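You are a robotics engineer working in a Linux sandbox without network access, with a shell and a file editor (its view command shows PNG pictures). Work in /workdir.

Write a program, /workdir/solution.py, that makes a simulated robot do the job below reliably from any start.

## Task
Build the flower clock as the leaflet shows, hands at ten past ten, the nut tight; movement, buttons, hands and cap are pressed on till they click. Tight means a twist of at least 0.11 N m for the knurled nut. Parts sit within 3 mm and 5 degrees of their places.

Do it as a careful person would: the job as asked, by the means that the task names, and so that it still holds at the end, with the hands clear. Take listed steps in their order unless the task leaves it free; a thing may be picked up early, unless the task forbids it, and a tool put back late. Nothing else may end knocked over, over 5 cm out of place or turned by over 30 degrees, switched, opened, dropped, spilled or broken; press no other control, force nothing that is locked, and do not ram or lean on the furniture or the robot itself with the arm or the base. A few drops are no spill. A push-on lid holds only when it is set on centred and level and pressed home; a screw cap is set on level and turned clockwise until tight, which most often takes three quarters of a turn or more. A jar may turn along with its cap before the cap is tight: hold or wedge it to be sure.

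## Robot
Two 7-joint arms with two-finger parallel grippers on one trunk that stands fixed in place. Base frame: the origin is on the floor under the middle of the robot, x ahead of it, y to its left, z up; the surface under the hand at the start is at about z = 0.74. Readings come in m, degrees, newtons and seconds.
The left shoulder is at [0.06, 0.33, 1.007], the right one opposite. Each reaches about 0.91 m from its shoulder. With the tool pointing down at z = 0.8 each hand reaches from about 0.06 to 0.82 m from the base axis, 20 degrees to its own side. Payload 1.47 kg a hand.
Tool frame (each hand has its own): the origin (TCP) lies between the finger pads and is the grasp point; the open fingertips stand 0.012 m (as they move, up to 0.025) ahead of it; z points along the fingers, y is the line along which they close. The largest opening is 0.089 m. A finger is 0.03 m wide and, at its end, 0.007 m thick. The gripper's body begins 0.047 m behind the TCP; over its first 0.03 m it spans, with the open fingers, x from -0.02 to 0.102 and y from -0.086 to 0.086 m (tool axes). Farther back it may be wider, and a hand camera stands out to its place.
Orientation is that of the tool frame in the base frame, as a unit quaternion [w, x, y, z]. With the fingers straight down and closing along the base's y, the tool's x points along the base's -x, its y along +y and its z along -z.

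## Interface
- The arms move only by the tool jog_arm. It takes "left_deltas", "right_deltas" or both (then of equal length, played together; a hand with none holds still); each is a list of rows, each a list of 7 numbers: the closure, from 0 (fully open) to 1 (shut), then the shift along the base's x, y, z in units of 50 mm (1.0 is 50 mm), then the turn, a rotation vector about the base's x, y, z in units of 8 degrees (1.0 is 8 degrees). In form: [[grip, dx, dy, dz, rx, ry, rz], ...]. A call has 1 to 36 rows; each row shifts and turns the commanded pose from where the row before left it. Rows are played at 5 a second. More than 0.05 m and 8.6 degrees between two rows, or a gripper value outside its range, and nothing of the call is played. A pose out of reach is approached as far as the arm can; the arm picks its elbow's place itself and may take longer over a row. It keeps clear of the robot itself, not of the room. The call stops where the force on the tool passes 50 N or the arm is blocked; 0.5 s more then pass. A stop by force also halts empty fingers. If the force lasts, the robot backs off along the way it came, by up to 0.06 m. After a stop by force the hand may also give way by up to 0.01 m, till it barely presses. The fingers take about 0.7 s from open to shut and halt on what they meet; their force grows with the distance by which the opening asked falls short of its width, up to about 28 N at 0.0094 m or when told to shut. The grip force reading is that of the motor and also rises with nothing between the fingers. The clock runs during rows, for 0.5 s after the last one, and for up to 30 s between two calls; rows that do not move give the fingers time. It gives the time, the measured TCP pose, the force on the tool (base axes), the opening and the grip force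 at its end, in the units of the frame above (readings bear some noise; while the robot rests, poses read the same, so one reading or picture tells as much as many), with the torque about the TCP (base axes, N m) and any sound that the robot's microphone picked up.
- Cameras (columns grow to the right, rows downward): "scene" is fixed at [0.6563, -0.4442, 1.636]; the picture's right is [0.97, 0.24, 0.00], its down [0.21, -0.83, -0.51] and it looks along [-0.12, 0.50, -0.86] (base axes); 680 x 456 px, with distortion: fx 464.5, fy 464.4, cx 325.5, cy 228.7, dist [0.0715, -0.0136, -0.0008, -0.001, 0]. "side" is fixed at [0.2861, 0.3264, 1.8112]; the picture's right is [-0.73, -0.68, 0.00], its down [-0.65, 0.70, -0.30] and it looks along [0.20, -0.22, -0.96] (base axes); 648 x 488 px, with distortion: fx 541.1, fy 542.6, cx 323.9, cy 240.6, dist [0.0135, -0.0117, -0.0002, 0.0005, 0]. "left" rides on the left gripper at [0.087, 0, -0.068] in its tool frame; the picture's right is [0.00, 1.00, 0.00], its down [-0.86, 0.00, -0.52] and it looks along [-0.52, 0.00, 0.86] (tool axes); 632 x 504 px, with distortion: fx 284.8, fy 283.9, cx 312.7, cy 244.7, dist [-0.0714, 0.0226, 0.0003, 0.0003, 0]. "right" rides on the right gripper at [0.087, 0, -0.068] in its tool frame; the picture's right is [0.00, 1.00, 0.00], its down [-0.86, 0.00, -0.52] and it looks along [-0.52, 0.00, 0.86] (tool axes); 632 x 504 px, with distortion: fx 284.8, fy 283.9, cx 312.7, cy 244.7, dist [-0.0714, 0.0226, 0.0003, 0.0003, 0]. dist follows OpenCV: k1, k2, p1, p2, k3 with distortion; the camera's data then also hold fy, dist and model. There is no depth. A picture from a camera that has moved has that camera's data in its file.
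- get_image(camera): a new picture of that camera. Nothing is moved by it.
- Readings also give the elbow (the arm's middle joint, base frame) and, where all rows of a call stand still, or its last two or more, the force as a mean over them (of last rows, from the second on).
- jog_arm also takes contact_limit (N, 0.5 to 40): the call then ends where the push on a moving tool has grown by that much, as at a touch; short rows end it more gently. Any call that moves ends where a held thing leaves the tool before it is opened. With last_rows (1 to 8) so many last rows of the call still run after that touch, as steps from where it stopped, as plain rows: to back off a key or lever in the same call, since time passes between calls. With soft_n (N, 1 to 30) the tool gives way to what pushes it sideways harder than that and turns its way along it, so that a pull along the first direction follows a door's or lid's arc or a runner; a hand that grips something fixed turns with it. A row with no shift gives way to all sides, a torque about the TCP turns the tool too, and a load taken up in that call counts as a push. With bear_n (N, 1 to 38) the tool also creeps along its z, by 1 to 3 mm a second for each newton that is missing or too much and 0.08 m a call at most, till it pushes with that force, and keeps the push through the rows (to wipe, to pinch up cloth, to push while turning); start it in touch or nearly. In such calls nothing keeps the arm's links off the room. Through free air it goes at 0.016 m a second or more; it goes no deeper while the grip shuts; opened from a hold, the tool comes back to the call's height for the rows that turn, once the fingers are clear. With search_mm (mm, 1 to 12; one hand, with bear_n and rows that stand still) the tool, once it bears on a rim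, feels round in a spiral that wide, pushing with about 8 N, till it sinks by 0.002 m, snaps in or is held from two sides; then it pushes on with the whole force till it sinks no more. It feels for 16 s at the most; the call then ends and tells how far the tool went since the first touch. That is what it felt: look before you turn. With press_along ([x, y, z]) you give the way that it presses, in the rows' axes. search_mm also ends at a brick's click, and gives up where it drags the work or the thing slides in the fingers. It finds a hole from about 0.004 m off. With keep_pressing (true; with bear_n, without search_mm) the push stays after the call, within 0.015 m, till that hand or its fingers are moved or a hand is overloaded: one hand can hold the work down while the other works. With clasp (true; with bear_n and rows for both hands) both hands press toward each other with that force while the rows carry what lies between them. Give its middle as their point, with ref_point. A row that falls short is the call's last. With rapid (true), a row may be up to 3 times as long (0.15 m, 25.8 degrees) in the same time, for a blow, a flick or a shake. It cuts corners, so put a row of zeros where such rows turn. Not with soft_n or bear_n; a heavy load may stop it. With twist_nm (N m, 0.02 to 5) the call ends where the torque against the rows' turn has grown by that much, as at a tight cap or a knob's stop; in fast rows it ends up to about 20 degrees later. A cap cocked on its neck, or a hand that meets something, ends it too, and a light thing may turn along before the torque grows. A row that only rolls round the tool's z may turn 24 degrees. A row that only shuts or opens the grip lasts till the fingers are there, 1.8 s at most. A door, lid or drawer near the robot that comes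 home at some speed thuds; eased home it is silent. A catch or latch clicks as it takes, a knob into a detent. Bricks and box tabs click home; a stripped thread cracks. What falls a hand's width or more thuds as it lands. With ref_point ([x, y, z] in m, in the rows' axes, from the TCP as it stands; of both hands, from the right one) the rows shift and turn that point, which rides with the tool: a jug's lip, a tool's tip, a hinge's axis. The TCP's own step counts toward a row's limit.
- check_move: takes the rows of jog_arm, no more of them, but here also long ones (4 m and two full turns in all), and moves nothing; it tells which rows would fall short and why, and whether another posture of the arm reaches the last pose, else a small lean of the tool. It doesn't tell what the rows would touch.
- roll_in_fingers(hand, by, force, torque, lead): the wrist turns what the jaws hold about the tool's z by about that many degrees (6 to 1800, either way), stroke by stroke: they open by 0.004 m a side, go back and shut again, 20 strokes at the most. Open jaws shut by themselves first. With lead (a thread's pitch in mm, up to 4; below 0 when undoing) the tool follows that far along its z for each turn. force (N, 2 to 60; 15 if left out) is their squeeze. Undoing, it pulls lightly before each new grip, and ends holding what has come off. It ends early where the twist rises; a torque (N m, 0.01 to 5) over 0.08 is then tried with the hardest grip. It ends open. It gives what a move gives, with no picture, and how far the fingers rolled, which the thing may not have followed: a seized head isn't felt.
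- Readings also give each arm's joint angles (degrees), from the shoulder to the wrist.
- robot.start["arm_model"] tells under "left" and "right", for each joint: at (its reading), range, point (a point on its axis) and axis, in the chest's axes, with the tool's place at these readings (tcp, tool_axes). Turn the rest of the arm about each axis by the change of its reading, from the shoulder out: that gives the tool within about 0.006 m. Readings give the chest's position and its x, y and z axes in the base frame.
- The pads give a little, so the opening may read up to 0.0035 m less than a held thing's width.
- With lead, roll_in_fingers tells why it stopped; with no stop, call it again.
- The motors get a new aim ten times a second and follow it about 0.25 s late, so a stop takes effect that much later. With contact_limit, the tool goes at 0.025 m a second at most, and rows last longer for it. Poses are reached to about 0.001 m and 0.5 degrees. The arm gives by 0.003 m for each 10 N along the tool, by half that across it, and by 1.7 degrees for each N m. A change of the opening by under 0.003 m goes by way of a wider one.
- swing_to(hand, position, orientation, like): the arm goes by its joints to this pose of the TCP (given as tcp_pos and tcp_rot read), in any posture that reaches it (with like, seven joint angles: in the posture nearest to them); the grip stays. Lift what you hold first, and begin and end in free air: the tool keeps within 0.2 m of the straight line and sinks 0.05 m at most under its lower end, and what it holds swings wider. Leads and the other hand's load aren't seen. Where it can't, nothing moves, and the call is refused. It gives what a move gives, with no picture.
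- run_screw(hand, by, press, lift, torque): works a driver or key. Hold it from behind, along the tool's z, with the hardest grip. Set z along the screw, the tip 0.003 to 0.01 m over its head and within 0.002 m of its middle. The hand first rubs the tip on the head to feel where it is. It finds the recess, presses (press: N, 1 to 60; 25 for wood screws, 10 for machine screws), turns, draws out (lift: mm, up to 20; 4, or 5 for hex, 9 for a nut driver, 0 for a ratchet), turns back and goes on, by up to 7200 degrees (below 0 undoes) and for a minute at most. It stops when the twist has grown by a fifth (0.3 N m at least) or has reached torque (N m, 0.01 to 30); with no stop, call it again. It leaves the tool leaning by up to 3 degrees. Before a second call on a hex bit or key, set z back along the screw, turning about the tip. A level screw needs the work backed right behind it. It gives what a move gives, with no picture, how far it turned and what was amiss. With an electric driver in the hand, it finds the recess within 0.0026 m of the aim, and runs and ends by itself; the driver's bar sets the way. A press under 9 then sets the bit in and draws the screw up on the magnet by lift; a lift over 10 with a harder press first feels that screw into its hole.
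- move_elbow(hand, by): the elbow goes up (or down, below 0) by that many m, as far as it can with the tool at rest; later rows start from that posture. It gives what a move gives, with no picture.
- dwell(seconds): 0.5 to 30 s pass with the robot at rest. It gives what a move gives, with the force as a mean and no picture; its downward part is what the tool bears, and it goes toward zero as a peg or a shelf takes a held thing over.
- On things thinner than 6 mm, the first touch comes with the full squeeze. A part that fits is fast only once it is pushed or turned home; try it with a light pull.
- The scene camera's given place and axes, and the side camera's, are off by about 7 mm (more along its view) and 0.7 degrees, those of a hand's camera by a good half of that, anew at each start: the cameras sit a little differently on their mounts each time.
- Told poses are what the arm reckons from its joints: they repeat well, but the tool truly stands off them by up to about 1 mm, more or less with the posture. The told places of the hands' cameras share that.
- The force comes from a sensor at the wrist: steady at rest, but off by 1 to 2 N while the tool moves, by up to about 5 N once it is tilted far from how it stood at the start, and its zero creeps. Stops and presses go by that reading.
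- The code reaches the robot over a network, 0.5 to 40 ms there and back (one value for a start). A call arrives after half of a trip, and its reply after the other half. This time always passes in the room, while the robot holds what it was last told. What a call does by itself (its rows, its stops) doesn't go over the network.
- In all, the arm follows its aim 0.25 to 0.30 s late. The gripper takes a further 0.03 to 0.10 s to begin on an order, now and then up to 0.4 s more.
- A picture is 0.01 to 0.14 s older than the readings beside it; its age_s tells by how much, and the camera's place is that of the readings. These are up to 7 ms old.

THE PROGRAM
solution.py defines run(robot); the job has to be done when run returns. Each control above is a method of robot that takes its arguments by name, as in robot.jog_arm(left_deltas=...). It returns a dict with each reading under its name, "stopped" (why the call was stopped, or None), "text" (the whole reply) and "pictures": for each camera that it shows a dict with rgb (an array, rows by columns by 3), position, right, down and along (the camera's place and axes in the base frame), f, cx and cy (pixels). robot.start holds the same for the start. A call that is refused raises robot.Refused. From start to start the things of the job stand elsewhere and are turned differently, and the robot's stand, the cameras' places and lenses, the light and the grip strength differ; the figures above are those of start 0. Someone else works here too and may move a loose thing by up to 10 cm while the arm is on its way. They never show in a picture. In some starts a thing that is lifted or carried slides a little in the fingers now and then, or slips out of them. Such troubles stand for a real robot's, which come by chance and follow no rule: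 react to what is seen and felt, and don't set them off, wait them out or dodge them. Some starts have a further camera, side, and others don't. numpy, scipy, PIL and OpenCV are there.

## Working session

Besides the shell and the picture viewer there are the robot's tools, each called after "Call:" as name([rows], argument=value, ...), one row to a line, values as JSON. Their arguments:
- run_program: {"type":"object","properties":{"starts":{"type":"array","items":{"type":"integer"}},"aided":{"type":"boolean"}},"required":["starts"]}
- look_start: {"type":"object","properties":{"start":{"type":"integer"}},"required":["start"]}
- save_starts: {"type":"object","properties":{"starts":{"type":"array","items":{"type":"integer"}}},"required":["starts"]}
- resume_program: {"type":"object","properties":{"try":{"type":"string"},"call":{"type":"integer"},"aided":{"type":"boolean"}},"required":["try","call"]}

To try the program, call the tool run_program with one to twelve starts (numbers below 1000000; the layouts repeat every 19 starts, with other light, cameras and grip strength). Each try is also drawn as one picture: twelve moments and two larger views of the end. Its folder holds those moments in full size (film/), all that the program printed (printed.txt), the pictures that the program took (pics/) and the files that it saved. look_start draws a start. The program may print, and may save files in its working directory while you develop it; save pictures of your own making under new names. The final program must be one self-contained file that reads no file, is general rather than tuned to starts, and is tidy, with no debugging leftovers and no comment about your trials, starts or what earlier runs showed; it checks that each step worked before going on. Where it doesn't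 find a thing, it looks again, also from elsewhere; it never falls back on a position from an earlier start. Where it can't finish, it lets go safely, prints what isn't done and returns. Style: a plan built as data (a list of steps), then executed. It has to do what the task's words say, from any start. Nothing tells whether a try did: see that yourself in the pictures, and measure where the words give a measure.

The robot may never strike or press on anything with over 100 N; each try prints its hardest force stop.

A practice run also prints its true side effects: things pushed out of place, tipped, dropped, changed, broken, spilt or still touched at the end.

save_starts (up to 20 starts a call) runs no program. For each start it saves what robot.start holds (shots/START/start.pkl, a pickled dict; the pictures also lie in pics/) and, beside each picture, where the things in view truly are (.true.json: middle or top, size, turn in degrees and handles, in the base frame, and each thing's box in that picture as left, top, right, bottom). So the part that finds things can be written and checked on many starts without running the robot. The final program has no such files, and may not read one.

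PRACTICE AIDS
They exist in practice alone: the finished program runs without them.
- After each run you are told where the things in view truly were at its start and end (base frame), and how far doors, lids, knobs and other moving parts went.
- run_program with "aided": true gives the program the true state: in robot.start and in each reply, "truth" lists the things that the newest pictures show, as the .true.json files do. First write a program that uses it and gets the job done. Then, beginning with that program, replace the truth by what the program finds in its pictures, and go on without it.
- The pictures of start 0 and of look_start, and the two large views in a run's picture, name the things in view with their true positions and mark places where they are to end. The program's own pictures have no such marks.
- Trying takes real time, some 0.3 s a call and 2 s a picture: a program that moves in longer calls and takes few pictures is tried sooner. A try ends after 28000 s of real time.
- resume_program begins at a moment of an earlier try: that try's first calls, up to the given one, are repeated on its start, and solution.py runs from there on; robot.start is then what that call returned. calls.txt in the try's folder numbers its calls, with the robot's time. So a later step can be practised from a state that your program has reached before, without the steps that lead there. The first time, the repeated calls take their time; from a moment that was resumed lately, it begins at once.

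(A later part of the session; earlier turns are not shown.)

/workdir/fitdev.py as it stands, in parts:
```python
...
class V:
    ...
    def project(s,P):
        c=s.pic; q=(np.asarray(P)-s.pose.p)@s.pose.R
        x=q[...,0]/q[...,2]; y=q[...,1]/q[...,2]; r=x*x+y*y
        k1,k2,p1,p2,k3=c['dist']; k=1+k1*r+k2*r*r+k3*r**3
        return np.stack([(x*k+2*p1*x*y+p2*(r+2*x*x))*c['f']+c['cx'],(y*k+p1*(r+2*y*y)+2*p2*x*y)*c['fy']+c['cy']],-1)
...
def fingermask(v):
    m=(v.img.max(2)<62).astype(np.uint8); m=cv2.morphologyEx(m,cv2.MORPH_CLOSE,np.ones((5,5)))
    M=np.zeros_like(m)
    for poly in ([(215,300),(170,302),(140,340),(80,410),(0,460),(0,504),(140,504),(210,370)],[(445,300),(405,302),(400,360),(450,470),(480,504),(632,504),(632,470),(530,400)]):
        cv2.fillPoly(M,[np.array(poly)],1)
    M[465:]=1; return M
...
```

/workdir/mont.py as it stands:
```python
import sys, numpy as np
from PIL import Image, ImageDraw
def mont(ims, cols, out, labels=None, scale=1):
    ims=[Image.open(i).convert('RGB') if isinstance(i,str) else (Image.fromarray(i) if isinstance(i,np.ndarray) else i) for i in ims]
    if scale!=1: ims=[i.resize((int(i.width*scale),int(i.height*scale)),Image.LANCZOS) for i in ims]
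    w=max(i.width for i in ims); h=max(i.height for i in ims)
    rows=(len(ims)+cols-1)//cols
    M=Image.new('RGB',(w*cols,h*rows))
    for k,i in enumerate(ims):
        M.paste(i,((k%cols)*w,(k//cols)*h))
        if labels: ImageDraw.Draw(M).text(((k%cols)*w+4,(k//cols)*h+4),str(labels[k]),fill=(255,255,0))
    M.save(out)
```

Call:
run_program(starts=[1,2,3,4,5,6,7,8,9,10,11,12], aided=true)

```text
start 1: the program ran to its end; ended at 35 s after 29 calls; force stops 0; side effects: none; picture: runs/014_start1/film.png
truly, at the start (base frame, m): rubber washer middle [0.482, 0.165, 0.758], turned -90.0 degrees; brass washer middle [0.542, 0.165, 0.758], turned -90.0 degrees; clock dial middle [0.602, 0.32, 0.774], turned -55.0 degrees; clock movement middle [0.524, -0.182, 0.774], turned -62.0 degrees; knurled nut middle [0.602, 0.165, 0.753], turned -90.0 degrees; purple flower button middle [0.611, -0.122, 0.754], turned 149.0 degrees; yellow flower button middle [0.596, -0.358, 0.754], turned -14.0 degrees; pink flower button middle [0.557, -0.407, 0.751], turned 175.0 degrees; blue flower button middle [0.462, -0.048, 0.754], turned -156.0 degrees; purple flower button middle [0.412, -0.148, 0.745], turned 36.0 degrees; yellow flower button middle [0.41, -0.301, 0.745], turned 73.0 degrees; pink flower button middle [0.451, -0.307, 0.754], turned 90.0 degrees; blue flower button middle [0.503, -0.391, 0.754], turned -125.0 degrees; purple flower button middle [0.437, -0.361, 0.751], turned 59.0 degrees; yellow flower button middle [0.548, -0.32, 0.754], turned -159.0 degrees; pink flower button middle [0.53, -0.26, 0.754], turned 110.0 degrees
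truly, at the end (base frame, m): rubber washer middle [0.482, 0.165, 0.758], turned -90.0 degrees; brass washer middle [0.542, 0.165, 0.758], turned -90.0 degrees; clock dial middle [0.602, 0.32, 0.774], turned -55.0 degrees; clock movement middle [0.524, -0.182, 0.774], turned -62.0 degrees; knurled nut middle [0.602, 0.165, 0.753], turned -90.0 degrees; purple flower button middle [0.611, -0.122, 0.754], turned 149.0 degrees; yellow flower button middle [0.596, -0.358, 0.754], turned -14.0 degrees; pink flower button middle [0.557, -0.407, 0.751], turned 176.0 degrees; blue flower button middle [0.462, -0.048, 0.754], turned -156.0 degrees; purple flower button middle [0.412, -0.148, 0.745], turned 36.0 degrees; yellow flower button middle [0.41, -0.301, 0.745], turned 73.0 degrees; pink flower button middle [0.451, -0.307, 0.754], turned 90.0 degrees; blue flower button middle [0.503, -0.391, 0.754], turned -125.0 degrees; purple flower button middle [0.437, -0.361, 0.751], turned 59.0 degrees; yellow flower button middle [0.548, -0.32, 0.754], turned -159.0 degrees; pink flower button middle [0.53, -0.26, 0.754], turned 110.0 degrees
wall 1798028846.9428506
touch        t31 [592.2, 20.0, 781.2] F [0.0, 0.2, 0.4] T [-0.01, 0.0, 0.01] w 0.0 gf 22.5 q7 61.9 ["stopped in row 9 (right hand): the force on the tool changed by as much as was asked; the commanded pose now lies on the row's lin"]
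wall 1798028903.279466 56.336615800857544 2

start 2: the program ran to its end; ended at 36 s after 29 calls; force stops 0; side effects: none; picture: runs/014_start2/film.png
truly, at the start (base frame, m): rubber washer middle [0.382, 0.265, 0.758], turned -90.0 degrees; brass washer middle [0.442, 0.265, 0.758], turned -90.0 degrees; clock dial middle [0.502, 0.42, 0.774], turned -55.0 degrees; clock movement middle [0.594, -0.039, 0.774], turned 0.0 degrees; knurled nut middle [0.502, 0.265, 0.753], turned -90.0 degrees; purple flower button middle [0.559, -0.263, 0.754], turned 83.0 degrees; yellow flower button middle [0.347, -0.252, 0.754], turned 72.0 degrees; pink flower button middle [0.528, 0.002, 0.754], turned -95.0 degrees; blue flower button middle [0.356, 0.015, 0.754], turned -9.0 degrees; purple flower button middle [0.442, -0.03, 0.754], turned 68.0 degrees; yellow flower button middle [0.467, -0.29, 0.754], turned 113.0 degrees; pink flower button middle [0.314, -0.18, 0.745], turned -180.0 degrees; blue flower button middle [0.609, -0.246, 0.754], turned 110.0 degrees; purple flower button middle [0.32, 0.19, 0.745], turned 56.0 degrees; yellow flower button middle [0.724, -0.165, 0.745], turned -89.0 degrees; pink flower button middle [0.358, -0.084, 0.754], turned 10.0 degrees
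truly, at the end (base frame, m): rubber washer middle [0.382, 0.265, 0.758], turned -90.0 degrees; brass washer middle [0.442, 0.265, 0.758], turned -90.0 degrees; clock dial middle [0.502, 0.42, 0.774], turned -55.0 degrees; clock movement middle [0.594, -0.039, 0.774], turned 0.0 degrees; knurled nut middle [0.502, 0.265, 0.753], turned -90.0 degrees; purple flower button middle [0.559, -0.263, 0.754], turned 83.0 degrees; yellow flower button middle [0.347, -0.252, 0.754], turned 72.0 degrees; pink flower button middle [0.528, 0.002, 0.754], turned -95.0 degrees; blue flower button middle [0.356, 0.015, 0.754], turned -9.0 degrees; purple flower button middle [0.442, -0.03, 0.754], turned 68.0 degrees; yellow flower button middle [0.467, -0.29, 0.754], turned 113.0 degrees; pink flower button middle [0.314, -0.18, 0.745], turned -180.0 degrees; blue flower button middle [0.609, -0.246, 0.754], turned 110.0 degrees; purple flower button middle [0.32, 0.19, 0.745], turned 56.0 degrees; yellow flower button middle [0.724, -0.165, 0.745], turned -89.0 degrees; pink flower button middle [0.358, -0.084, 0.754], turned 10.0 degrees
wall 1798028897.0646029
touch        t32 [492.0, 120.7, 781.1] F [-0.3, -0.3, 0.5] T [0.01, 0.0, 0.0] w 0.0 gf 22.9 q7 18.2 ["stopped in row 10 (right hand): the force on the tool changed by as much as was asked; the commanded pose now lies on the row's li"]
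wall 1798028949.760127 52.6955246925354 2

start 3: the program ran to its end; ended at 36 s after 29 calls; force stops 0; side effects: none; picture: runs/014_start3/film.png
truly, at the start (base frame, m): rubber washer middle [0.532, 0.215, 0.758], turned -90.0 degrees; brass washer middle [0.592, 0.215, 0.758], turned -90.0 degrees; clock dial middle [0.652, 0.37, 0.774], turned -55.0 degrees; clock movement middle [0.653, -0.076, 0.774], turned 93.0 degrees; knurled nut middle [0.652, 0.215, 0.753], turned -90.0 degrees; purple flower button middle [0.553, -0.343, 0.754], turned 11.0 degrees; yellow flower button middle [0.575, -0.131, 0.754], turned 144.0 degrees; pink flower button middle [0.729, -0.293, 0.754], turned 18.0 degrees; blue flower button middle [0.519, 0.048, 0.754], turned -132.0 degrees; purple flower button middle [0.895, -0.256, 0.745], turned -119.0 degrees; yellow flower button middle [0.486, -0.184, 0.752], turned 29.0 degrees; pink flower button middle [0.617, -0.321, 0.754], turned -155.0 degrees; blue flower button middle [0.59, -0.231, 0.754], turned 152.0 degrees; purple flower button middle [0.581, -0.074, 0.754], turned -99.0 degrees; yellow flower button middle [0.66, -0.338, 0.754], turned -169.0 degrees; pink flower button middle [0.459, -0.076, 0.745], turned -83.0 degrees
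truly, at the end (base frame, m): rubber washer middle [0.532, 0.215, 0.758], turned -90.0 degrees; brass washer middle [0.592, 0.215, 0.758], turned -90.0 degrees; clock dial middle [0.652, 0.37, 0.774], turned -55.0 degrees; clock movement middle [0.653, -0.076, 0.774], turned 93.0 degrees; knurled nut middle [0.652, 0.215, 0.753], turned -90.0 degrees; purple flower button middle [0.553, -0.343, 0.754], turned 11.0 degrees; yellow flower button middle [0.575, -0.131, 0.754], turned 144.0 degrees; pink flower button middle [0.729, -0.293, 0.754], turned 18.0 degrees; blue flower button middle [0.519, 0.048, 0.754], turned -132.0 degrees; purple flower button middle [0.895, -0.256, 0.745], turned -119.0 degrees; yellow flower button middle [0.486, -0.184, 0.752], turned 29.0 degrees; pink flower button middle [0.617, -0.321, 0.754], turned -155.0 degrees; blue flower button middle [0.59, -0.231, 0.754], turned 152.0 degrees; purple flower button middle [0.581, -0.074, 0.754], turned -99.0 degrees; yellow flower button middle [0.66, -0.338, 0.754], turned -169.0 degrees; pink flower button middle [0.459, -0.076, 0.745], turned -83.0 degrees
wall 1798028800.3090436
touch        t32 [642.6, 69.9, 781.2] F [0.1, -0.1, 0.1] T [-0.01, 0.04, 0.01] w 0.0 gf 22.6 q7 46.2 ["stopped in row 9 (right hand): the force on the tool changed by as much as was asked; the commanded pose now lies on the row's lin"]
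wall 1798028859.3621879 59.053144693374634 2

start 4: the program ran to its end; ended at 35 s after 29 calls; force stops 0; side effects: none; picture: runs/014_start4/film.png
truly, at the start (base frame, m): rubber washer middle [0.482, 0.215, 0.758], turned -90.0 degrees; brass washer middle [0.542, 0.215, 0.758], turned -90.0 degrees; clock dial middle [0.602, 0.37, 0.774], turned -55.0 degrees; clock movement middle [0.664, -0.085, 0.774], turned 106.0 degrees; knurled nut middle [0.479, 0.146, 0.753], turned 118.0 degrees; purple flower button middle [0.687, -0.293, 0.754], turned -28.0 degrees; yellow flower button middle [0.622, -0.31, 0.754], turned 86.0 degrees; pink flower button middle [0.526, -0.058, 0.754], turned -165.0 degrees; blue flower button middle [0.681, -0.16, 0.754], turned -121.0 degrees; purple flower button middle [0.42, 0.095, 0.745], turned 31.0 degrees; yellow flower button middle [0.409, -0.089, 0.745], turned 172.0 degrees; pink flower button middle [0.475, -0.047, 0.754], turned 70.0 degrees; blue flower button middle [0.426, -0.026, 0.745], turned 117.0 degrees; purple flower button middle [0.451, -0.306, 0.754], turned -97.0 degrees; yellow flower button middle [0.524, -0.269, 0.754], turned -70.0 degrees; pink flower button middle [0.418, 0.152, 0.745], turned -32.0 degrees
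truly, at the end (base frame, m): rubber washer middle [0.482, 0.215, 0.758], turned -90.0 degrees; brass washer middle [0.542, 0.215, 0.758], turned -90.0 degrees; clock dial middle [0.602, 0.37, 0.774], turned -55.0 degrees; clock movement middle [0.664, -0.085, 0.774], turned 106.0 degrees; knurled nut middle [0.479, 0.146, 0.753], turned 118.0 degrees; purple flower button middle [0.687, -0.293, 0.754], turned -28.0 degrees; yellow flower button middle [0.622, -0.31, 0.754], turned 86.0 degrees; pink flower button middle [0.526, -0.058, 0.754], turned -165.0 degrees; blue flower button middle [0.681, -0.16, 0.754], turned -121.0 degrees; purple flower button middle [0.42, 0.095, 0.745], turned 31.0 degrees; yellow flower button middle [0.409, -0.089, 0.745], turned 172.0 degrees; pink flower button middle [0.475, -0.047, 0.754], turned 70.0 degrees; blue flower button middle [0.426, -0.026, 0.745], turned 117.0 degrees; purple flower button middle [0.451, -0.306, 0.754], turned -97.0 degrees; yellow flower button middle [0.524, -0.269, 0.754], turned -70.0 degrees; pink flower button middle [0.418, 0.152, 0.745], turned -32.0 degrees
wall 1798028847.4157894
touch        t32 [592.3, 70.2, 781.6] F [0.2, 0.4, 0.3] T [-0.05, 0.01, 0.0] w 0.0 gf 16.9 q7 13.6 ["stopped in row 9 (right hand): the force on the tool changed by as much as was asked; the commanded pose now lies on the row's lin"]
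wall 1798028905.0929751 57.677186250686646 2

start 5: the program ran to its end; ended at 36 s after 29 calls; force stops 0; side effects: none; picture: runs/014_start5/film.png
truly, at the start (base frame, m): rubber washer middle [0.482, 0.265, 0.758], turned -90.0 degrees; brass washer middle [0.542, 0.265, 0.758], turned -90.0 degrees; clock dial middle [0.602, 0.42, 0.774], turned -55.0 degrees; clock movement middle [0.61, -0.275, 0.774], turned 108.0 degrees; knurled nut middle [0.602, 0.265, 0.753], turned -90.0 degrees; purple flower button middle [0.501, -0.298, 0.754], turned 37.0 degrees; yellow flower button middle [0.414, -0.008, 0.745], turned 7.0 degrees; pink flower button middle [0.436, 0.101, 0.751], turned -142.0 degrees; blue flower button middle [0.84, -0.11, 0.745], turned 137.0 degrees; purple flower button middle [0.533, -0.145, 0.754], turned -134.0 degrees; yellow flower button middle [0.482, -0.079, 0.754], turned 149.0 degrees; pink flower button middle [0.535, -0.19, 0.754], turned 175.0 degrees; blue flower button middle [0.599, -0.161, 0.754], turned 149.0 degrees; purple flower button middle [0.417, -0.183, 0.745], turned -174.0 degrees; yellow flower button middle [0.468, -0.255, 0.754], turned 176.0 degrees; pink flower button middle [0.412, -0.059, 0.745], turned -53.0 degrees
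truly, at the end (base frame, m): rubber washer middle [0.482, 0.265, 0.758], turned -90.0 degrees; brass washer middle [0.542, 0.265, 0.758], turned -90.0 degrees; clock dial middle [0.602, 0.42, 0.774], turned -55.0 degrees; clock movement middle [0.61, -0.275, 0.774], turned 108.0 degrees; knurled nut middle [0.602, 0.265, 0.753], turned -90.0 degrees; purple flower button middle [0.501, -0.298, 0.754], turned 37.0 degrees; yellow flower button middle [0.414, -0.008, 0.745], turned 7.0 degrees; pink flower button middle [0.436, 0.101, 0.751], turned -142.0 degrees; blue flower button middle [0.84, -0.11, 0.745], turned 137.0 degrees; purple flower button middle [0.533, -0.145, 0.754], turned -134.0 degrees; yellow flower button middle [0.482, -0.079, 0.754], turned 149.0 degrees; pink flower button middle [0.535, -0.19, 0.754], turned 175.0 degrees; blue flower button middle [0.599, -0.161, 0.754], turned 149.0 degrees; purple flower button middle [0.417, -0.183, 0.745], turned -174.0 degrees; yellow flower button middle [0.468, -0.255, 0.754], turned 176.0 degrees; pink flower button middle [0.412, -0.059, 0.745], turned -53.0 degrees
wall 1798028847.707702
touch        t32 [592.1, 120.5, 780.9] F [0.0, -0.2, 0.9] T [0.01, 0.03, 0.0] w 0.0 gf 22.6 q7 21.9 ["stopped in row 10 (right hand): the force on the tool changed by as much as was asked; the commanded pose now lies on the row's li"]
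wall 1798028906.4501693 58.74246788024902 2

start 6: the program ran to its end; ended at 37 s after 29 calls; force stops 0; side effects: none; picture: runs/014_start6/film.png
truly, at the start (base frame, m): rubber washer middle [0.482, 0.215, 0.758], turned -90.0 degrees; brass washer middle [0.542, 0.215, 0.758], turned -90.0 degrees; clock dial middle [0.602, 0.37, 0.774], turned -55.0 degrees; clock movement middle [0.817, -0.203, 0.765], turned 79.0 degrees; knurled nut middle [0.471, 0.11, 0.753], turned -146.0 degrees; purple flower button middle [0.63, -0.342, 0.754], turned -40.0 degrees; yellow flower button middle [0.417, 0.205, 0.745], turned 17.0 degrees; pink flower button middle [0.707, -0.154, 0.754], turned -162.0 degrees; blue flower button middle [0.482, 0.163, 0.754], turned 164.0 degrees; purple flower button middle [0.69, -0.071, 0.754], turned -12.0 degrees; yellow flower button middle [0.414, 0.037, 0.745], turned 8.0 degrees; pink flower button middle [0.448, -0.073, 0.754], turned 135.0 degrees; blue flower button middle [0.653, -0.289, 0.754], turned 148.0 degrees; purple flower button middle [0.436, -0.029, 0.751], turned 160.0 degrees; yellow flower button middle [0.413, -0.259, 0.745], turned -61.0 degrees; pink flower button middle [0.64, -0.056, 0.754], turned 158.0 degrees
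truly, at the end (base frame, m): rubber washer middle [0.482, 0.215, 0.758], turned -90.0 degrees; brass washer middle [0.542, 0.215, 0.758], turned -90.0 degrees; clock dial middle [0.602, 0.37, 0.774], turned -55.0 degrees; clock movement middle [0.817, -0.203, 0.765], turned 79.0 degrees; knurled nut middle [0.471, 0.11, 0.753], turned -146.0 degrees; purple flower button middle [0.63, -0.342, 0.754], turned -40.0 degrees; yellow flower button middle [0.417, 0.205, 0.745], turned 17.0 degrees; pink flower button middle [0.707, -0.154, 0.754], turned -162.0 degrees; blue flower button middle [0.482, 0.163, 0.754], turned 164.0 degrees; purple flower button middle [0.69, -0.071, 0.754], turned -12.0 degrees; yellow flower button middle [0.414, 0.037, 0.745], turned 8.0 degrees; pink flower button middle [0.448, -0.073, 0.754], turned 135.0 degrees; blue flower button middle [0.653, -0.289, 0.754], turned 148.0 degrees; purple flower button middle [0.436, -0.029, 0.751], turned 160.0 degrees; yellow flower button middle [0.413, -0.259, 0.745], turned -61.0 degrees; pink flower button middle [0.64, -0.056, 0.754], turned 158.0 degrees
wall 1798028897.539455
touch        t33 [592.4, 70.4, 781.2] F [0.0, 0.0, 0.3] T [0.02, -0.02, 0.01] w 0.0 gf 18.8 q7 12.2 ["stopped in row 10 (right hand): the force on the tool changed by as much as was asked; the commanded pose now lies on the row's li"]
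wall 1798028951.4703984 53.930943727493286 2

start 7: the program ran to its end; ended at 36 s after 29 calls; force stops 0; side effects: none; picture: runs/014_start7/film.png
truly, at the start (base frame, m): rubber washer middle [0.482, 0.165, 0.758], turned -90.0 degrees; brass washer middle [0.542, 0.165, 0.758], turned -90.0 degrees; clock dial middle [0.602, 0.32, 0.774], turned -55.0 degrees; clock movement middle [0.694, -0.139, 0.774], turned 0.0 degrees; knurled nut middle [0.602, 0.165, 0.753], turned -90.0 degrees; purple flower button middle [0.426, -0.25, 0.745], turned -117.0 degrees; yellow flower button middle [0.414, -0.203, 0.745], turned 71.0 degrees; pink flower button middle [0.416, -0.299, 0.745], turned 127.0 degrees; blue flower button middle [0.544, -0.339, 0.754], turned -45.0 degrees; purple flower button middle [0.47, -0.071, 0.754], turned 9.0 degrees; yellow flower button middle [0.462, -0.012, 0.754], turned 65.0 degrees; pink flower button middle [0.845, -0.23, 0.745], turned -118.0 degrees; blue flower button middle [0.616, -0.196, 0.754], turned -113.0 degrees; purple flower button middle [0.458, 0.121, 0.754], turned -37.0 degrees; yellow flower button middle [0.573, -0.092, 0.754], turned 98.0 degrees; pink flower button middle [0.415, -0.099, 0.745], turned -111.0 degrees
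truly, at the end (base frame, m): rubber washer middle [0.482, 0.165, 0.758], turned -90.0 degrees; brass washer middle [0.542, 0.165, 0.758], turned -90.0 degrees; clock dial middle [0.602, 0.32, 0.774], turned -55.0 degrees; clock movement middle [0.694, -0.139, 0.774], turned 0.0 degrees; knurled nut middle [0.602, 0.165, 0.753], turned -90.0 degrees; purple flower button middle [0.426, -0.25, 0.745], turned -117.0 degrees; yellow flower button middle [0.414, -0.203, 0.745], turned 71.0 degrees; pink flower button middle [0.416, -0.299, 0.745], turned 127.0 degrees; blue flower button middle [0.544, -0.339, 0.754], turned -45.0 degrees; purple flower button middle [0.47, -0.071, 0.754], turned 9.0 degrees; yellow flower button middle [0.462, -0.012, 0.754], turned 65.0 degrees; pink flower button middle [0.845, -0.23, 0.745], turned -118.0 degrees; blue flower button middle [0.616, -0.196, 0.754], turned -113.0 degrees; purple flower button middle [0.458, 0.121, 0.754], turned -37.0 degrees; yellow flower button middle [0.573, -0.092, 0.754], turned 98.0 degrees; pink flower button middle [0.415, -0.099, 0.745], turned -111.0 degrees
wall 1798028800.306039
touch        t32 [591.8, 21.0, 780.7] F [0.1, -0.4, 0.1] T [0.04, 0.0, -0.02] w 0.0 gf 19.2 q7 61.8 ["stopped in row 10 (right hand): the force on the tool changed by as much as was asked; the commanded pose now lies on the row's li"]
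wall 1798028856.5953872 56.28934860229492 2

start 8: the program ran to its end; ended at 36 s after 29 calls; force stops 0; side effects: none; picture: runs/014_start8/film.png
truly, at the start (base frame, m): rubber washer middle [0.482, 0.165, 0.758], turned -90.0 degrees; brass washer middle [0.542, 0.165, 0.758], turned -90.0 degrees; clock dial middle [0.602, 0.32, 0.774], turned -55.0 degrees; clock movement middle [0.663, -0.116, 0.774], turned 113.0 degrees; knurled nut middle [0.602, 0.165, 0.753], turned -90.0 degrees; purple flower button middle [0.473, 0.085, 0.754], turned -177.0 degrees; yellow flower button middle [0.454, -0.242, 0.754], turned 76.0 degrees; pink flower button middle [0.668, -0.387, 0.754], turned 155.0 degrees; blue flower button middle [0.412, 0.072, 0.745], turned -85.0 degrees; purple flower button middle [0.496, -0.357, 0.754], turned -99.0 degrees; yellow flower button middle [0.436, -0.295, 0.751], turned -166.0 degrees; pink flower button middle [0.611, -0.366, 0.754], turned 94.0 degrees; blue flower button middle [0.555, -0.233, 0.754], turned -72.0 degrees; purple flower button middle [0.42, -0.362, 0.745], turned 152.0 degrees; yellow flower button middle [0.418, -0.143, 0.745], turned 178.0 degrees; pink flower button middle [0.411, -0.056, 0.745], turned 109.0 degrees
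truly, at the end (base frame, m): rubber washer middle [0.482, 0.165, 0.758], turned -90.0 degrees; brass washer middle [0.542, 0.165, 0.758], turned -90.0 degrees; clock dial middle [0.602, 0.32, 0.774], turned -55.0 degrees; clock movement middle [0.663, -0.116, 0.774], turned 113.0 degrees; knurled nut middle [0.602, 0.165, 0.753], turned -90.0 degrees; purple flower button middle [0.473, 0.085, 0.754], turned -177.0 degrees; yellow flower button middle [0.454, -0.242, 0.754], turned 76.0 degrees; pink flower button middle [0.668, -0.387, 0.754], turned 155.0 degrees; blue flower button middle [0.412, 0.072, 0.745], turned -85.0 degrees; purple flower button middle [0.496, -0.357, 0.754], turned -99.0 degrees; yellow flower button middle [0.436, -0.295, 0.751], turned -166.0 degrees; pink flower button middle [0.611, -0.366, 0.754], turned 94.0 degrees; blue flower button middle [0.555, -0.233, 0.754], turned -72.0 degrees; purple flower button middle [0.42, -0.362, 0.745], turned 152.0 degrees; yellow flower button middle [0.418, -0.143, 0.745], turned 178.0 degrees; pink flower button middle [0.411, -0.056, 0.745], turned 109.0 degrees
wall 1798028847.8756182
touch        t33 [592.0, 20.3, 780.7] F [0.1, 0.1, 0.4] T [-0.03, 0.0, 0.0] w 0.0 gf 16.8 q7 23.9 ["stopped in row 11 (right hand): the force on the tool changed by as much as was asked; the commanded pose now lies on the row's li"]
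wall 1798028907.2487102 59.37309217453003 2

start 9: the program ran to its end; ended at 34 s after 30 calls; force stops 0; side effects: none; picture: runs/014_start9/film.png
truly, at the start (base frame, m): rubber washer middle [0.432, 0.315, 0.758], turned -90.0 degrees; brass washer middle [0.492, 0.315, 0.758], turned -90.0 degrees; clock dial middle [0.552, 0.47, 0.774], turned -55.0 degrees; clock movement middle [0.669, -0.035, 0.774], turned -103.0 degrees; knurled nut middle [0.415, 0.195, 0.753], turned 0.0 degrees; purple flower button middle [0.469, -0.256, 0.752], turned 9.0 degrees; yellow flower button middle [0.359, -0.266, 0.745], turned 74.0 degrees; pink flower button middle [0.615, 0.027, 0.754], turned 0.0 degrees; blue flower button middle [0.549, -0.01, 0.754], turned -58.0 degrees; purple flower button middle [0.642, -0.219, 0.754], turned 133.0 degrees; yellow flower button middle [0.587, -0.174, 0.754], turned -127.0 degrees; pink flower button middle [0.402, -0.135, 0.754], turned 6.0 degrees; blue flower button middle [0.414, 0.065, 0.754], turned 115.0 degrees; purple flower button middle [0.442, -0.202, 0.754], turned 53.0 degrees; yellow flower button middle [0.418, 0.133, 0.754], turned -148.0 degrees; pink flower button middle [0.758, -0.121, 0.745], turned -85.0 degrees
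truly, at the end (base frame, m): rubber washer middle [0.432, 0.315, 0.758], turned -90.0 degrees; brass washer middle [0.492, 0.315, 0.758], turned -90.0 degrees; clock dial middle [0.552, 0.47, 0.774], turned -55.0 degrees; clock movement middle [0.669, -0.035, 0.774], turned -103.0 degrees; knurled nut middle [0.415, 0.195, 0.753], turned 0.0 degrees; yellow flower button middle [0.359, -0.266, 0.745], turned 74.0 degrees; pink flower button middle [0.615, 0.027, 0.754], turned 0.0 degrees; blue flower button middle [0.549, -0.01, 0.754], turned -58.0 degrees; purple flower button middle [0.642, -0.219, 0.754], turned 133.0 degrees; yellow flower button middle [0.587, -0.174, 0.754], turned -127.0 degrees; pink flower button middle [0.402, -0.135, 0.754], turned 6.0 degrees; blue flower button middle [0.414, 0.065, 0.754], turned 115.0 degrees; purple flower button middle [0.442, -0.202, 0.754], turned 53.0 degrees; yellow flower button middle [0.418, 0.133, 0.754], turned -148.0 degrees; pink flower button middle [0.758, -0.121, 0.745], turned -85.0 degrees; blue flower button middle [0.471, 0.004, 0.754], turned -71.0 degrees
wall 1798028898.6075807
touch        t31 [562.5, 75.4, 852.5] F [0.1, 0.0, 0.1] T [-0.01, 0.0, 0.02] w 0.0 gf 20.6 q7 -175.2 
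wall 1798028947.365337 48.75775647163391 2

start 10: the program ran to its end; ended at 36 s after 29 calls; force stops 0; side effects: none; picture: runs/014_start10/film.png
truly, at the start (base frame, m): rubber washer middle [0.432, 0.265, 0.758], turned -90.0 degrees; brass washer middle [0.492, 0.265, 0.758], turned -90.0 degrees; clock dial middle [0.552, 0.42, 0.774], turned -55.0 degrees; clock movement middle [0.619, -0.058, 0.774], turned 164.0 degrees; knurled nut middle [0.471, 0.339, 0.753], turned 173.0 degrees; purple flower button middle [0.439, -0.162, 0.754], turned 149.0 degrees; yellow flower button middle [0.379, 0.166, 0.745], turned 30.0 degrees; pink flower button middle [0.601, -0.241, 0.754], turned -68.0 degrees; blue flower button middle [0.43, 0.077, 0.754], turned -70.0 degrees; purple flower button middle [0.405, 0.0, 0.754], turned -27.0 degrees; yellow flower button middle [0.482, -0.017, 0.754], turned -168.0 degrees; pink flower button middle [0.729, -0.133, 0.745], turned -88.0 degrees; blue flower button middle [0.563, 0.013, 0.754], turned 5.0 degrees; purple flower button middle [0.401, -0.064, 0.754], turned 61.0 degrees; yellow flower button middle [0.747, -0.205, 0.745], turned 32.0 degrees; pink flower button middle [0.538, -0.175, 0.754], turned -170.0 degrees
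truly, at the end (base frame, m): rubber washer middle [0.432, 0.265, 0.758], turned -90.0 degrees; brass washer middle [0.492, 0.265, 0.758], turned -90.0 degrees; clock dial middle [0.552, 0.42, 0.774], turned -55.0 degrees; clock movement middle [0.619, -0.058, 0.774], turned 165.0 degrees; knurled nut middle [0.471, 0.339, 0.753], turned 173.0 degrees; purple flower button middle [0.439, -0.162, 0.754], turned 149.0 degrees; yellow flower button middle [0.379, 0.166, 0.745], turned 30.0 degrees; pink flower button middle [0.601, -0.241, 0.754], turned -68.0 degrees; blue flower button middle [0.43, 0.077, 0.754], turned -70.0 degrees; purple flower button middle [0.405, 0.0, 0.754], turned -27.0 degrees; yellow flower button middle [0.482, -0.017, 0.754], turned -168.0 degrees; pink flower button middle [0.729, -0.133, 0.745], turned -88.0 degrees; blue flower button middle [0.563, 0.013, 0.754], turned 5.0 degrees; purple flower button middle [0.401, -0.064, 0.754], turned 61.0 degrees; yellow flower button middle [0.747, -0.205, 0.745], turned 32.0 degrees; pink flower button middle [0.538, -0.175, 0.754], turned -170.0 degrees
wall 1798028800.3750525
touch        t32 [542.7, 119.8, 780.5] F [-0.3, -0.2, 0.4] T [0.02, -0.04, -0.01] w 0.0 gf 22.7 q7 35.4 ["stopped in row 10 (right hand): the force on the tool changed by as much as was asked; the commanded pose now lies on the row's li"]
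wall 1798028859.879976 59.504923582077026 2

start 11: the program ran to its end; ended at 33 s after 29 calls; force stops 0; side effects: none; picture: runs/014_start11/film.png
truly, at the start (base frame, m): rubber washer middle [0.532, 0.215, 0.758], turned -90.0 degrees; brass washer middle [0.592, 0.215, 0.758], turned -90.0 degrees; clock dial middle [0.652, 0.37, 0.774], turned -55.0 degrees; clock movement middle [0.88, -0.27, 0.765], turned 38.0 degrees; knurled nut middle [0.652, 0.215, 0.753], turned -90.0 degrees; purple flower button middle [0.573, -0.295, 0.754], turned 105.0 degrees; yellow flower button middle [0.477, 0.045, 0.745], turned -153.0 degrees; pink flower button middle [0.604, -0.348, 0.754], turned -133.0 degrees; blue flower button middle [0.497, 0.129, 0.754], turned -175.0 degrees; purple flower button middle [0.685, -0.087, 0.754], turned 40.0 degrees; yellow flower button middle [0.762, -0.101, 0.754], turned 106.0 degrees; pink flower button middle [0.496, -0.018, 0.754], turned -148.0 degrees; blue flower button middle [0.631, -0.133, 0.754], turned -107.0 degrees; purple flower button middle [0.682, -0.279, 0.754], turned -114.0 degrees; yellow flower button middle [0.529, -0.203, 0.754], turned 155.0 degrees; pink flower button middle [0.546, 0.176, 0.754], turned -87.0 degrees
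truly, at the end (base frame, m): rubber washer middle [0.532, 0.215, 0.758], turned -90.0 degrees; brass washer middle [0.592, 0.215, 0.758], turned -90.0 degrees; clock dial middle [0.652, 0.37, 0.774], turned -55.0 degrees; clock movement middle [0.88, -0.27, 0.765], turned 38.0 degrees; knurled nut middle [0.652, 0.215, 0.753], turned -90.0 degrees; purple flower button middle [0.573, -0.295, 0.754], turned 105.0 degrees; yellow flower button middle [0.477, 0.045, 0.745], turned -153.0 degrees; pink flower button middle [0.604, -0.348, 0.754], turned -133.0 degrees; blue flower button middle [0.497, 0.129, 0.754], turned -175.0 degrees; purple flower button middle [0.685, -0.087, 0.754], turned 40.0 degrees; yellow flower button middle [0.762, -0.101, 0.754], turned 106.0 degrees; pink flower button middle [0.496, -0.018, 0.754], turned -148.0 degrees; blue flower button middle [0.631, -0.133, 0.754], turned -107.0 degrees; purple flower button middle [0.682, -0.279, 0.754], turned -114.0 degrees; yellow flower button middle [0.529, -0.203, 0.754], turned 155.0 degrees; pink flower button middle [0.546, 0.176, 0.754], turned -87.0 degrees
wall 1798028800.3070679
touch        t29 [642.7, 69.7, 781.5] F [0.0, 0.0, 0.3] T [-0.02, 0.0, -0.01] w 0.0 gf 16.7 q7 16.0 ["stopped in row 9 (right hand): the force on the tool changed by as much as was asked; the commanded pose now lies on the row's lin"]
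wall 1798028856.4311707 56.12410378456116 2

start 12: the program ran to its end; ended at 32 s after 29 calls; force stops 0; side effects: none; picture: runs/014_start12/film.png
truly, at the start (base frame, m): rubber washer middle [0.432, 0.165, 0.758], turned -90.0 degrees; brass washer middle [0.492, 0.165, 0.758], turned -90.0 degrees; clock dial middle [0.552, 0.32, 0.774], turned -55.0 degrees; clock movement middle [0.664, -0.187, 0.774], turned -176.0 degrees; knurled nut middle [0.43, 0.085, 0.753], turned -79.0 degrees; purple flower button middle [0.583, -0.135, 0.754], turned -14.0 degrees; yellow flower button middle [0.463, -0.193, 0.754], turned -32.0 degrees; pink flower button middle [0.497, -0.244, 0.754], turned 113.0 degrees; blue flower button middle [0.391, -0.401, 0.752], turned 158.0 degrees; purple flower button middle [0.427, -0.003, 0.754], turned -166.0 degrees; yellow flower button middle [0.429, -0.073, 0.754], turned -24.0 degrees; pink flower button middle [0.556, -0.087, 0.754], turned 57.0 degrees; blue flower button middle [0.405, -0.177, 0.754], turned 102.0 degrees; purple flower button middle [0.36, -0.092, 0.745], turned 91.0 degrees; yellow flower button middle [0.669, -0.375, 0.754], turned 49.0 degrees; pink flower button middle [0.444, -0.305, 0.754], turned -79.0 degrees
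truly, at the end (base frame, m): rubber washer middle [0.432, 0.165, 0.758], turned -90.0 degrees; brass washer middle [0.492, 0.165, 0.758], turned -90.0 degrees; clock dial middle [0.552, 0.32, 0.774], turned -55.0 degrees; clock movement middle [0.664, -0.187, 0.774], turned -176.0 degrees; knurled nut middle [0.43, 0.085, 0.753], turned -79.0 degrees; purple flower button middle [0.583, -0.135, 0.754], turned -14.0 degrees; yellow flower button middle [0.463, -0.193, 0.754], turned -32.0 degrees; pink flower button middle [0.497, -0.244, 0.754], turned 113.0 degrees; blue flower button middle [0.391, -0.401, 0.752], turned 158.0 degrees; purple flower button middle [0.427, -0.003, 0.754], turned -166.0 degrees; yellow flower button middle [0.429, -0.073, 0.754], turned -24.0 degrees; pink flower button middle [0.556, -0.087, 0.754], turned 57.0 degrees; blue flower button middle [0.405, -0.177, 0.754], turned 102.0 degrees; purple flower button middle [0.36, -0.092, 0.745], turned 91.0 degrees; yellow flower button middle [0.669, -0.375, 0.754], turned 49.0 degrees; pink flower button middle [0.444, -0.305, 0.754], turned -79.0 degrees
wall 1798028897.1055887
touch        t28 [542.1, 19.8, 781.7] F [-0.1, 0.3, 0.2] T [-0.03, 0.0, 0.0] w 0.0 gf 22.6 q7 -2.3 ["stopped in row 9 (right hand): the force on the tool changed by as much as was asked; the commanded pose now lies on the row's lin"]
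wall 1798028945.1555064 48.04991793632507 2
```

```bash
cd /workdir; ls runs; grep -h wall runs/0*_start{1,2,3,4,5,6,7,8,9,10,11,12}/printed.txt
```

```text
002_start0
003_start0
004_start0
005_start0
006_start0
007_start0
008_start0
009_start0
010_start0
011_start0
012_start0
013_start0
014_start1
014_start10
014_start11
014_start12
014_start2
014_start3
014_start4
014_start5
014_start6
014_start7
014_start8
014_start9
wall 1798028846.9428506
wall 1798028903.279466 56.336615800857544 2
wall 1798028897.0646029
wall 1798028949.760127 52.6955246925354 2
wall 1798028800.3090436
wall 1798028859.3621879 59.053144693374634 2
wall 1798028847.4157894
wall 1798028905.0929751 57.677186250686646 2
wall 1798028847.707702
wall 1798028906.4501693 58.74246788024902 2
wall 1798028897.539455
wall 1798028951.4703984 53.930943727493286 2
wall 1798028800.306039
wall 1798028856.5953872 56.28934860229492 2
wall 1798028847.8756182
wall 1798028907.2487102 59.37309217453003 2
wall 1798028898.6075807
wall 1798028947.365337 48.75775647163391 2
wall 1798028800.3750525
wall 1798028859.879976 59.504923582077026 2
wall 1798028800.3070679
wall 1798028856.4311707 56.12410378456116 2
wall 1798028897.1055887
wall 1798028945.1555064 48.04991793632507 2
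```

```bash
cd /workdir
python3 - <<'E'
import pickle,json,glob,numpy as np
for s in range(19):
    st=pickle.load(open(f'shots/{s}/start.pkl','rb'))
    print(s,np.round(st['left_joint angles']).astype(int).tolist(),np.round(st['right_joint angles']).astype(int).tolist())
E
ls runs/014_start1 runs/014_start1/pics | tr '\n' ' '; python3 -c "
from mont import mont
import glob
f=sorted(glob.glob('runs/014_start6/pics/*.png'))
mont(f,4,'v/m.png',labels=[x[-14:] for x in f],scale=.75)"
```

```text
0 [111, -49, -83, 101, -48, 88, -146] [50, -18, -12, 117, -4, 81, -141]
1 [44, -17, -7, 117, -2, 80, -142] [82, -28, -47, 115, -20, 86, -140]
2 [70, -21, -44, 117, -15, 78, -150] [82, -25, -49, 120, -19, 77, -140]
3 [39, -17, -15, 126, -4, 71, -154] [-58, 38, 87, 99, -39, 81, -145]
4 [38, -20, -16, 125, -6, 75, -155] [80, -32, -47, 121, -23, 83, -139]
5 [39, -18, -15, 124, -5, 74, -154] [82, -29, -48, 118, -21, 83, -139]
6 [38, -22, -16, 126, -6, 76, -156] [85, -24, -50, 116, -18, 80, -140]
7 [40, -10, -13, 122, -2, 68, -152] [73, -47, -39, 122, -27, 96, -139]
8 [66, -20, -43, 114, -13, 82, -153] [68, -12, -38, 122, -7, 68, -147]
9 [-79, -12, 60, 105, 10, 81, 158] [37, -12, 1, 114, 0, 78, -141]
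10 [56, -33, -38, 128, -20, 80, -154] [46, -15, -8, 113, -2, 82, -141]
11 [75, -43, -43, 126, -28, 88, -138] [-51, -16, 13, 118, 4, 77, 141]
12 [33, -9, 7, 109, 1, 81, -141] [-73, -16, 54, 122, 14, 68, 155]
13 [61, -22, -22, 118, -8, 83, -138] [74, -42, -42, 125, -27, 89, -139]
14 [27, -3, 3, 117, 0, 67, -149] [76, -38, -44, 124, -26, 86, -139]
15 [76, -31, -56, 125, -26, 75, -149] [48, -18, -11, 119, -4, 79, -142]
16 [28, -2, 3, 114, 0, 68, -148] [-72, 25, 89, 106, -26, 75, -156]
17 [39, -16, -14, 115, -4, 80, -154] [-74, 28, 97, 112, -28, 74, -147]
18 [60, -19, -21, 115, -7, 84, -139] [73, -44, -42, 127, -27, 89, -139]
runs/014_start1: calls.txt film film.png log.pkl pics printed.txt solution.py  runs/014_start1/pics: 000_left.json 000_left.png 000_right.json 000_right.png 000_scene.json 000_scene.png 000_side.json 000_side.png 002_left.json 002_left.png 003_right.json 003_right.png 005_left.json 005_left.png 006_right.json 006_right.png 009_left.json 009_left.png 010_right.json 010_right.png 012_left.json 012_left.png 013_right.json 013_right.png 016_left.json 016_left.png 018_left.json 018_left.png 022_right.json 022_right.png 024_right.json 024_right.png 027_right.json 027_right.png 030_right.json 030_right.png 034_right.json 034_right.png 
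```

View /workdir/v/m.png

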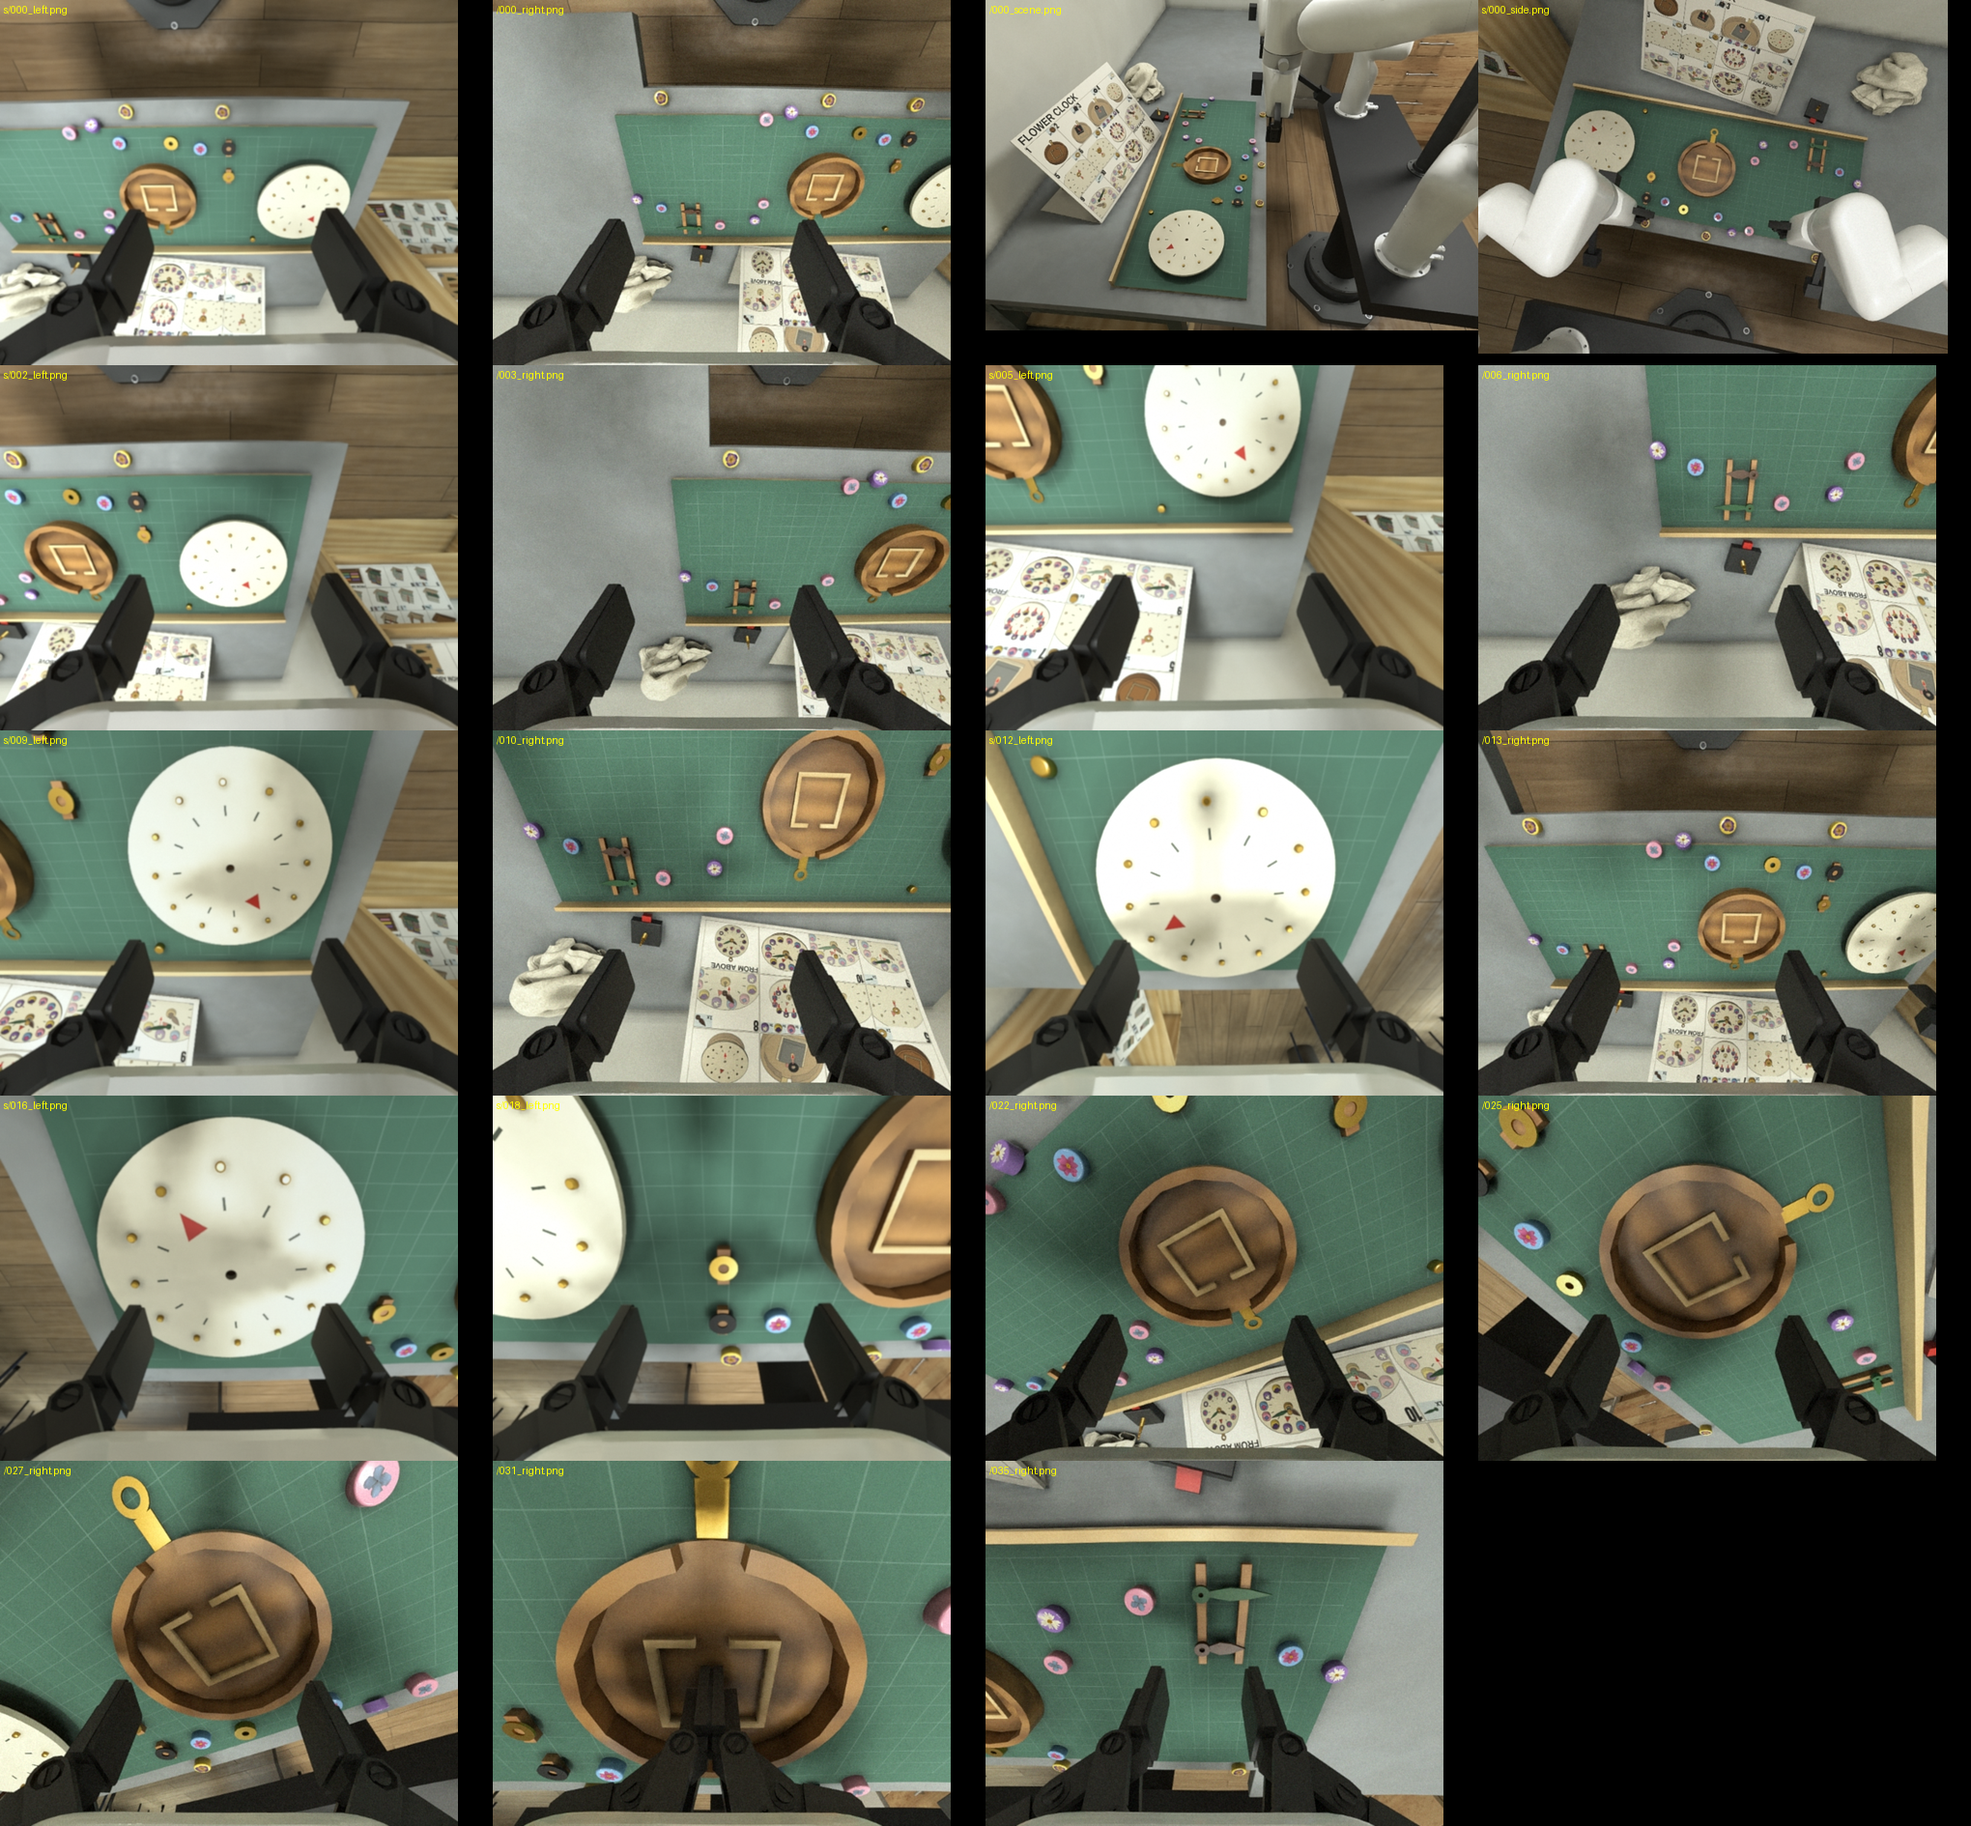

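```bash
cd /workdir; cat > t8.py <<'E'
from fitdev import *
import glob
def omap(files,z=.749,res=.0017):
    X,Y=np.meshgrid(np.arange(1.0,.28,-res),np.arange(.62,-.5,-res),indexing='ij')
    P=np.dstack([X,Y,np.full_like(X,z)]); out=np.zeros(X.shape+(3,),np.uint8); best=np.full(X.shape,9.)
    for f in files:
        v=V(f); m=fingermask(v); uv=v.project(P).astype(np.float32)
        q=(P-v.pose.p)@v.pose.R
        ok=(cv2.remap(1-m,uv[...,0],uv[...,1],cv2.INTER_NEAREST)>0)&(q[...,2]>0)&(np.hypot(q[...,0],q[...,1])/q[...,2]<1.6)
        d=np.hypot(X-v.pose.p[0],Y-v.pose.p[1])
        u=ok&(d<best); best[u]=d[u]; out[u]=cv2.remap(v.rgb,uv[...,0],uv[...,1],cv2.INTER_LINEAR)[u]
    return out
ims=[]
for s in range(1,13):
    f=sorted(x for x in glob.glob(f'runs/014_start{s}/pics/*.png') if '000_' not in x)
    ims.append(omap([f[i] for i in (0,1,2,3,5,7)]))
mont(ims,3,'v/m.png',labels=list(range(1,13)))
E
python3 t8.py
```

```text
(no output)
```

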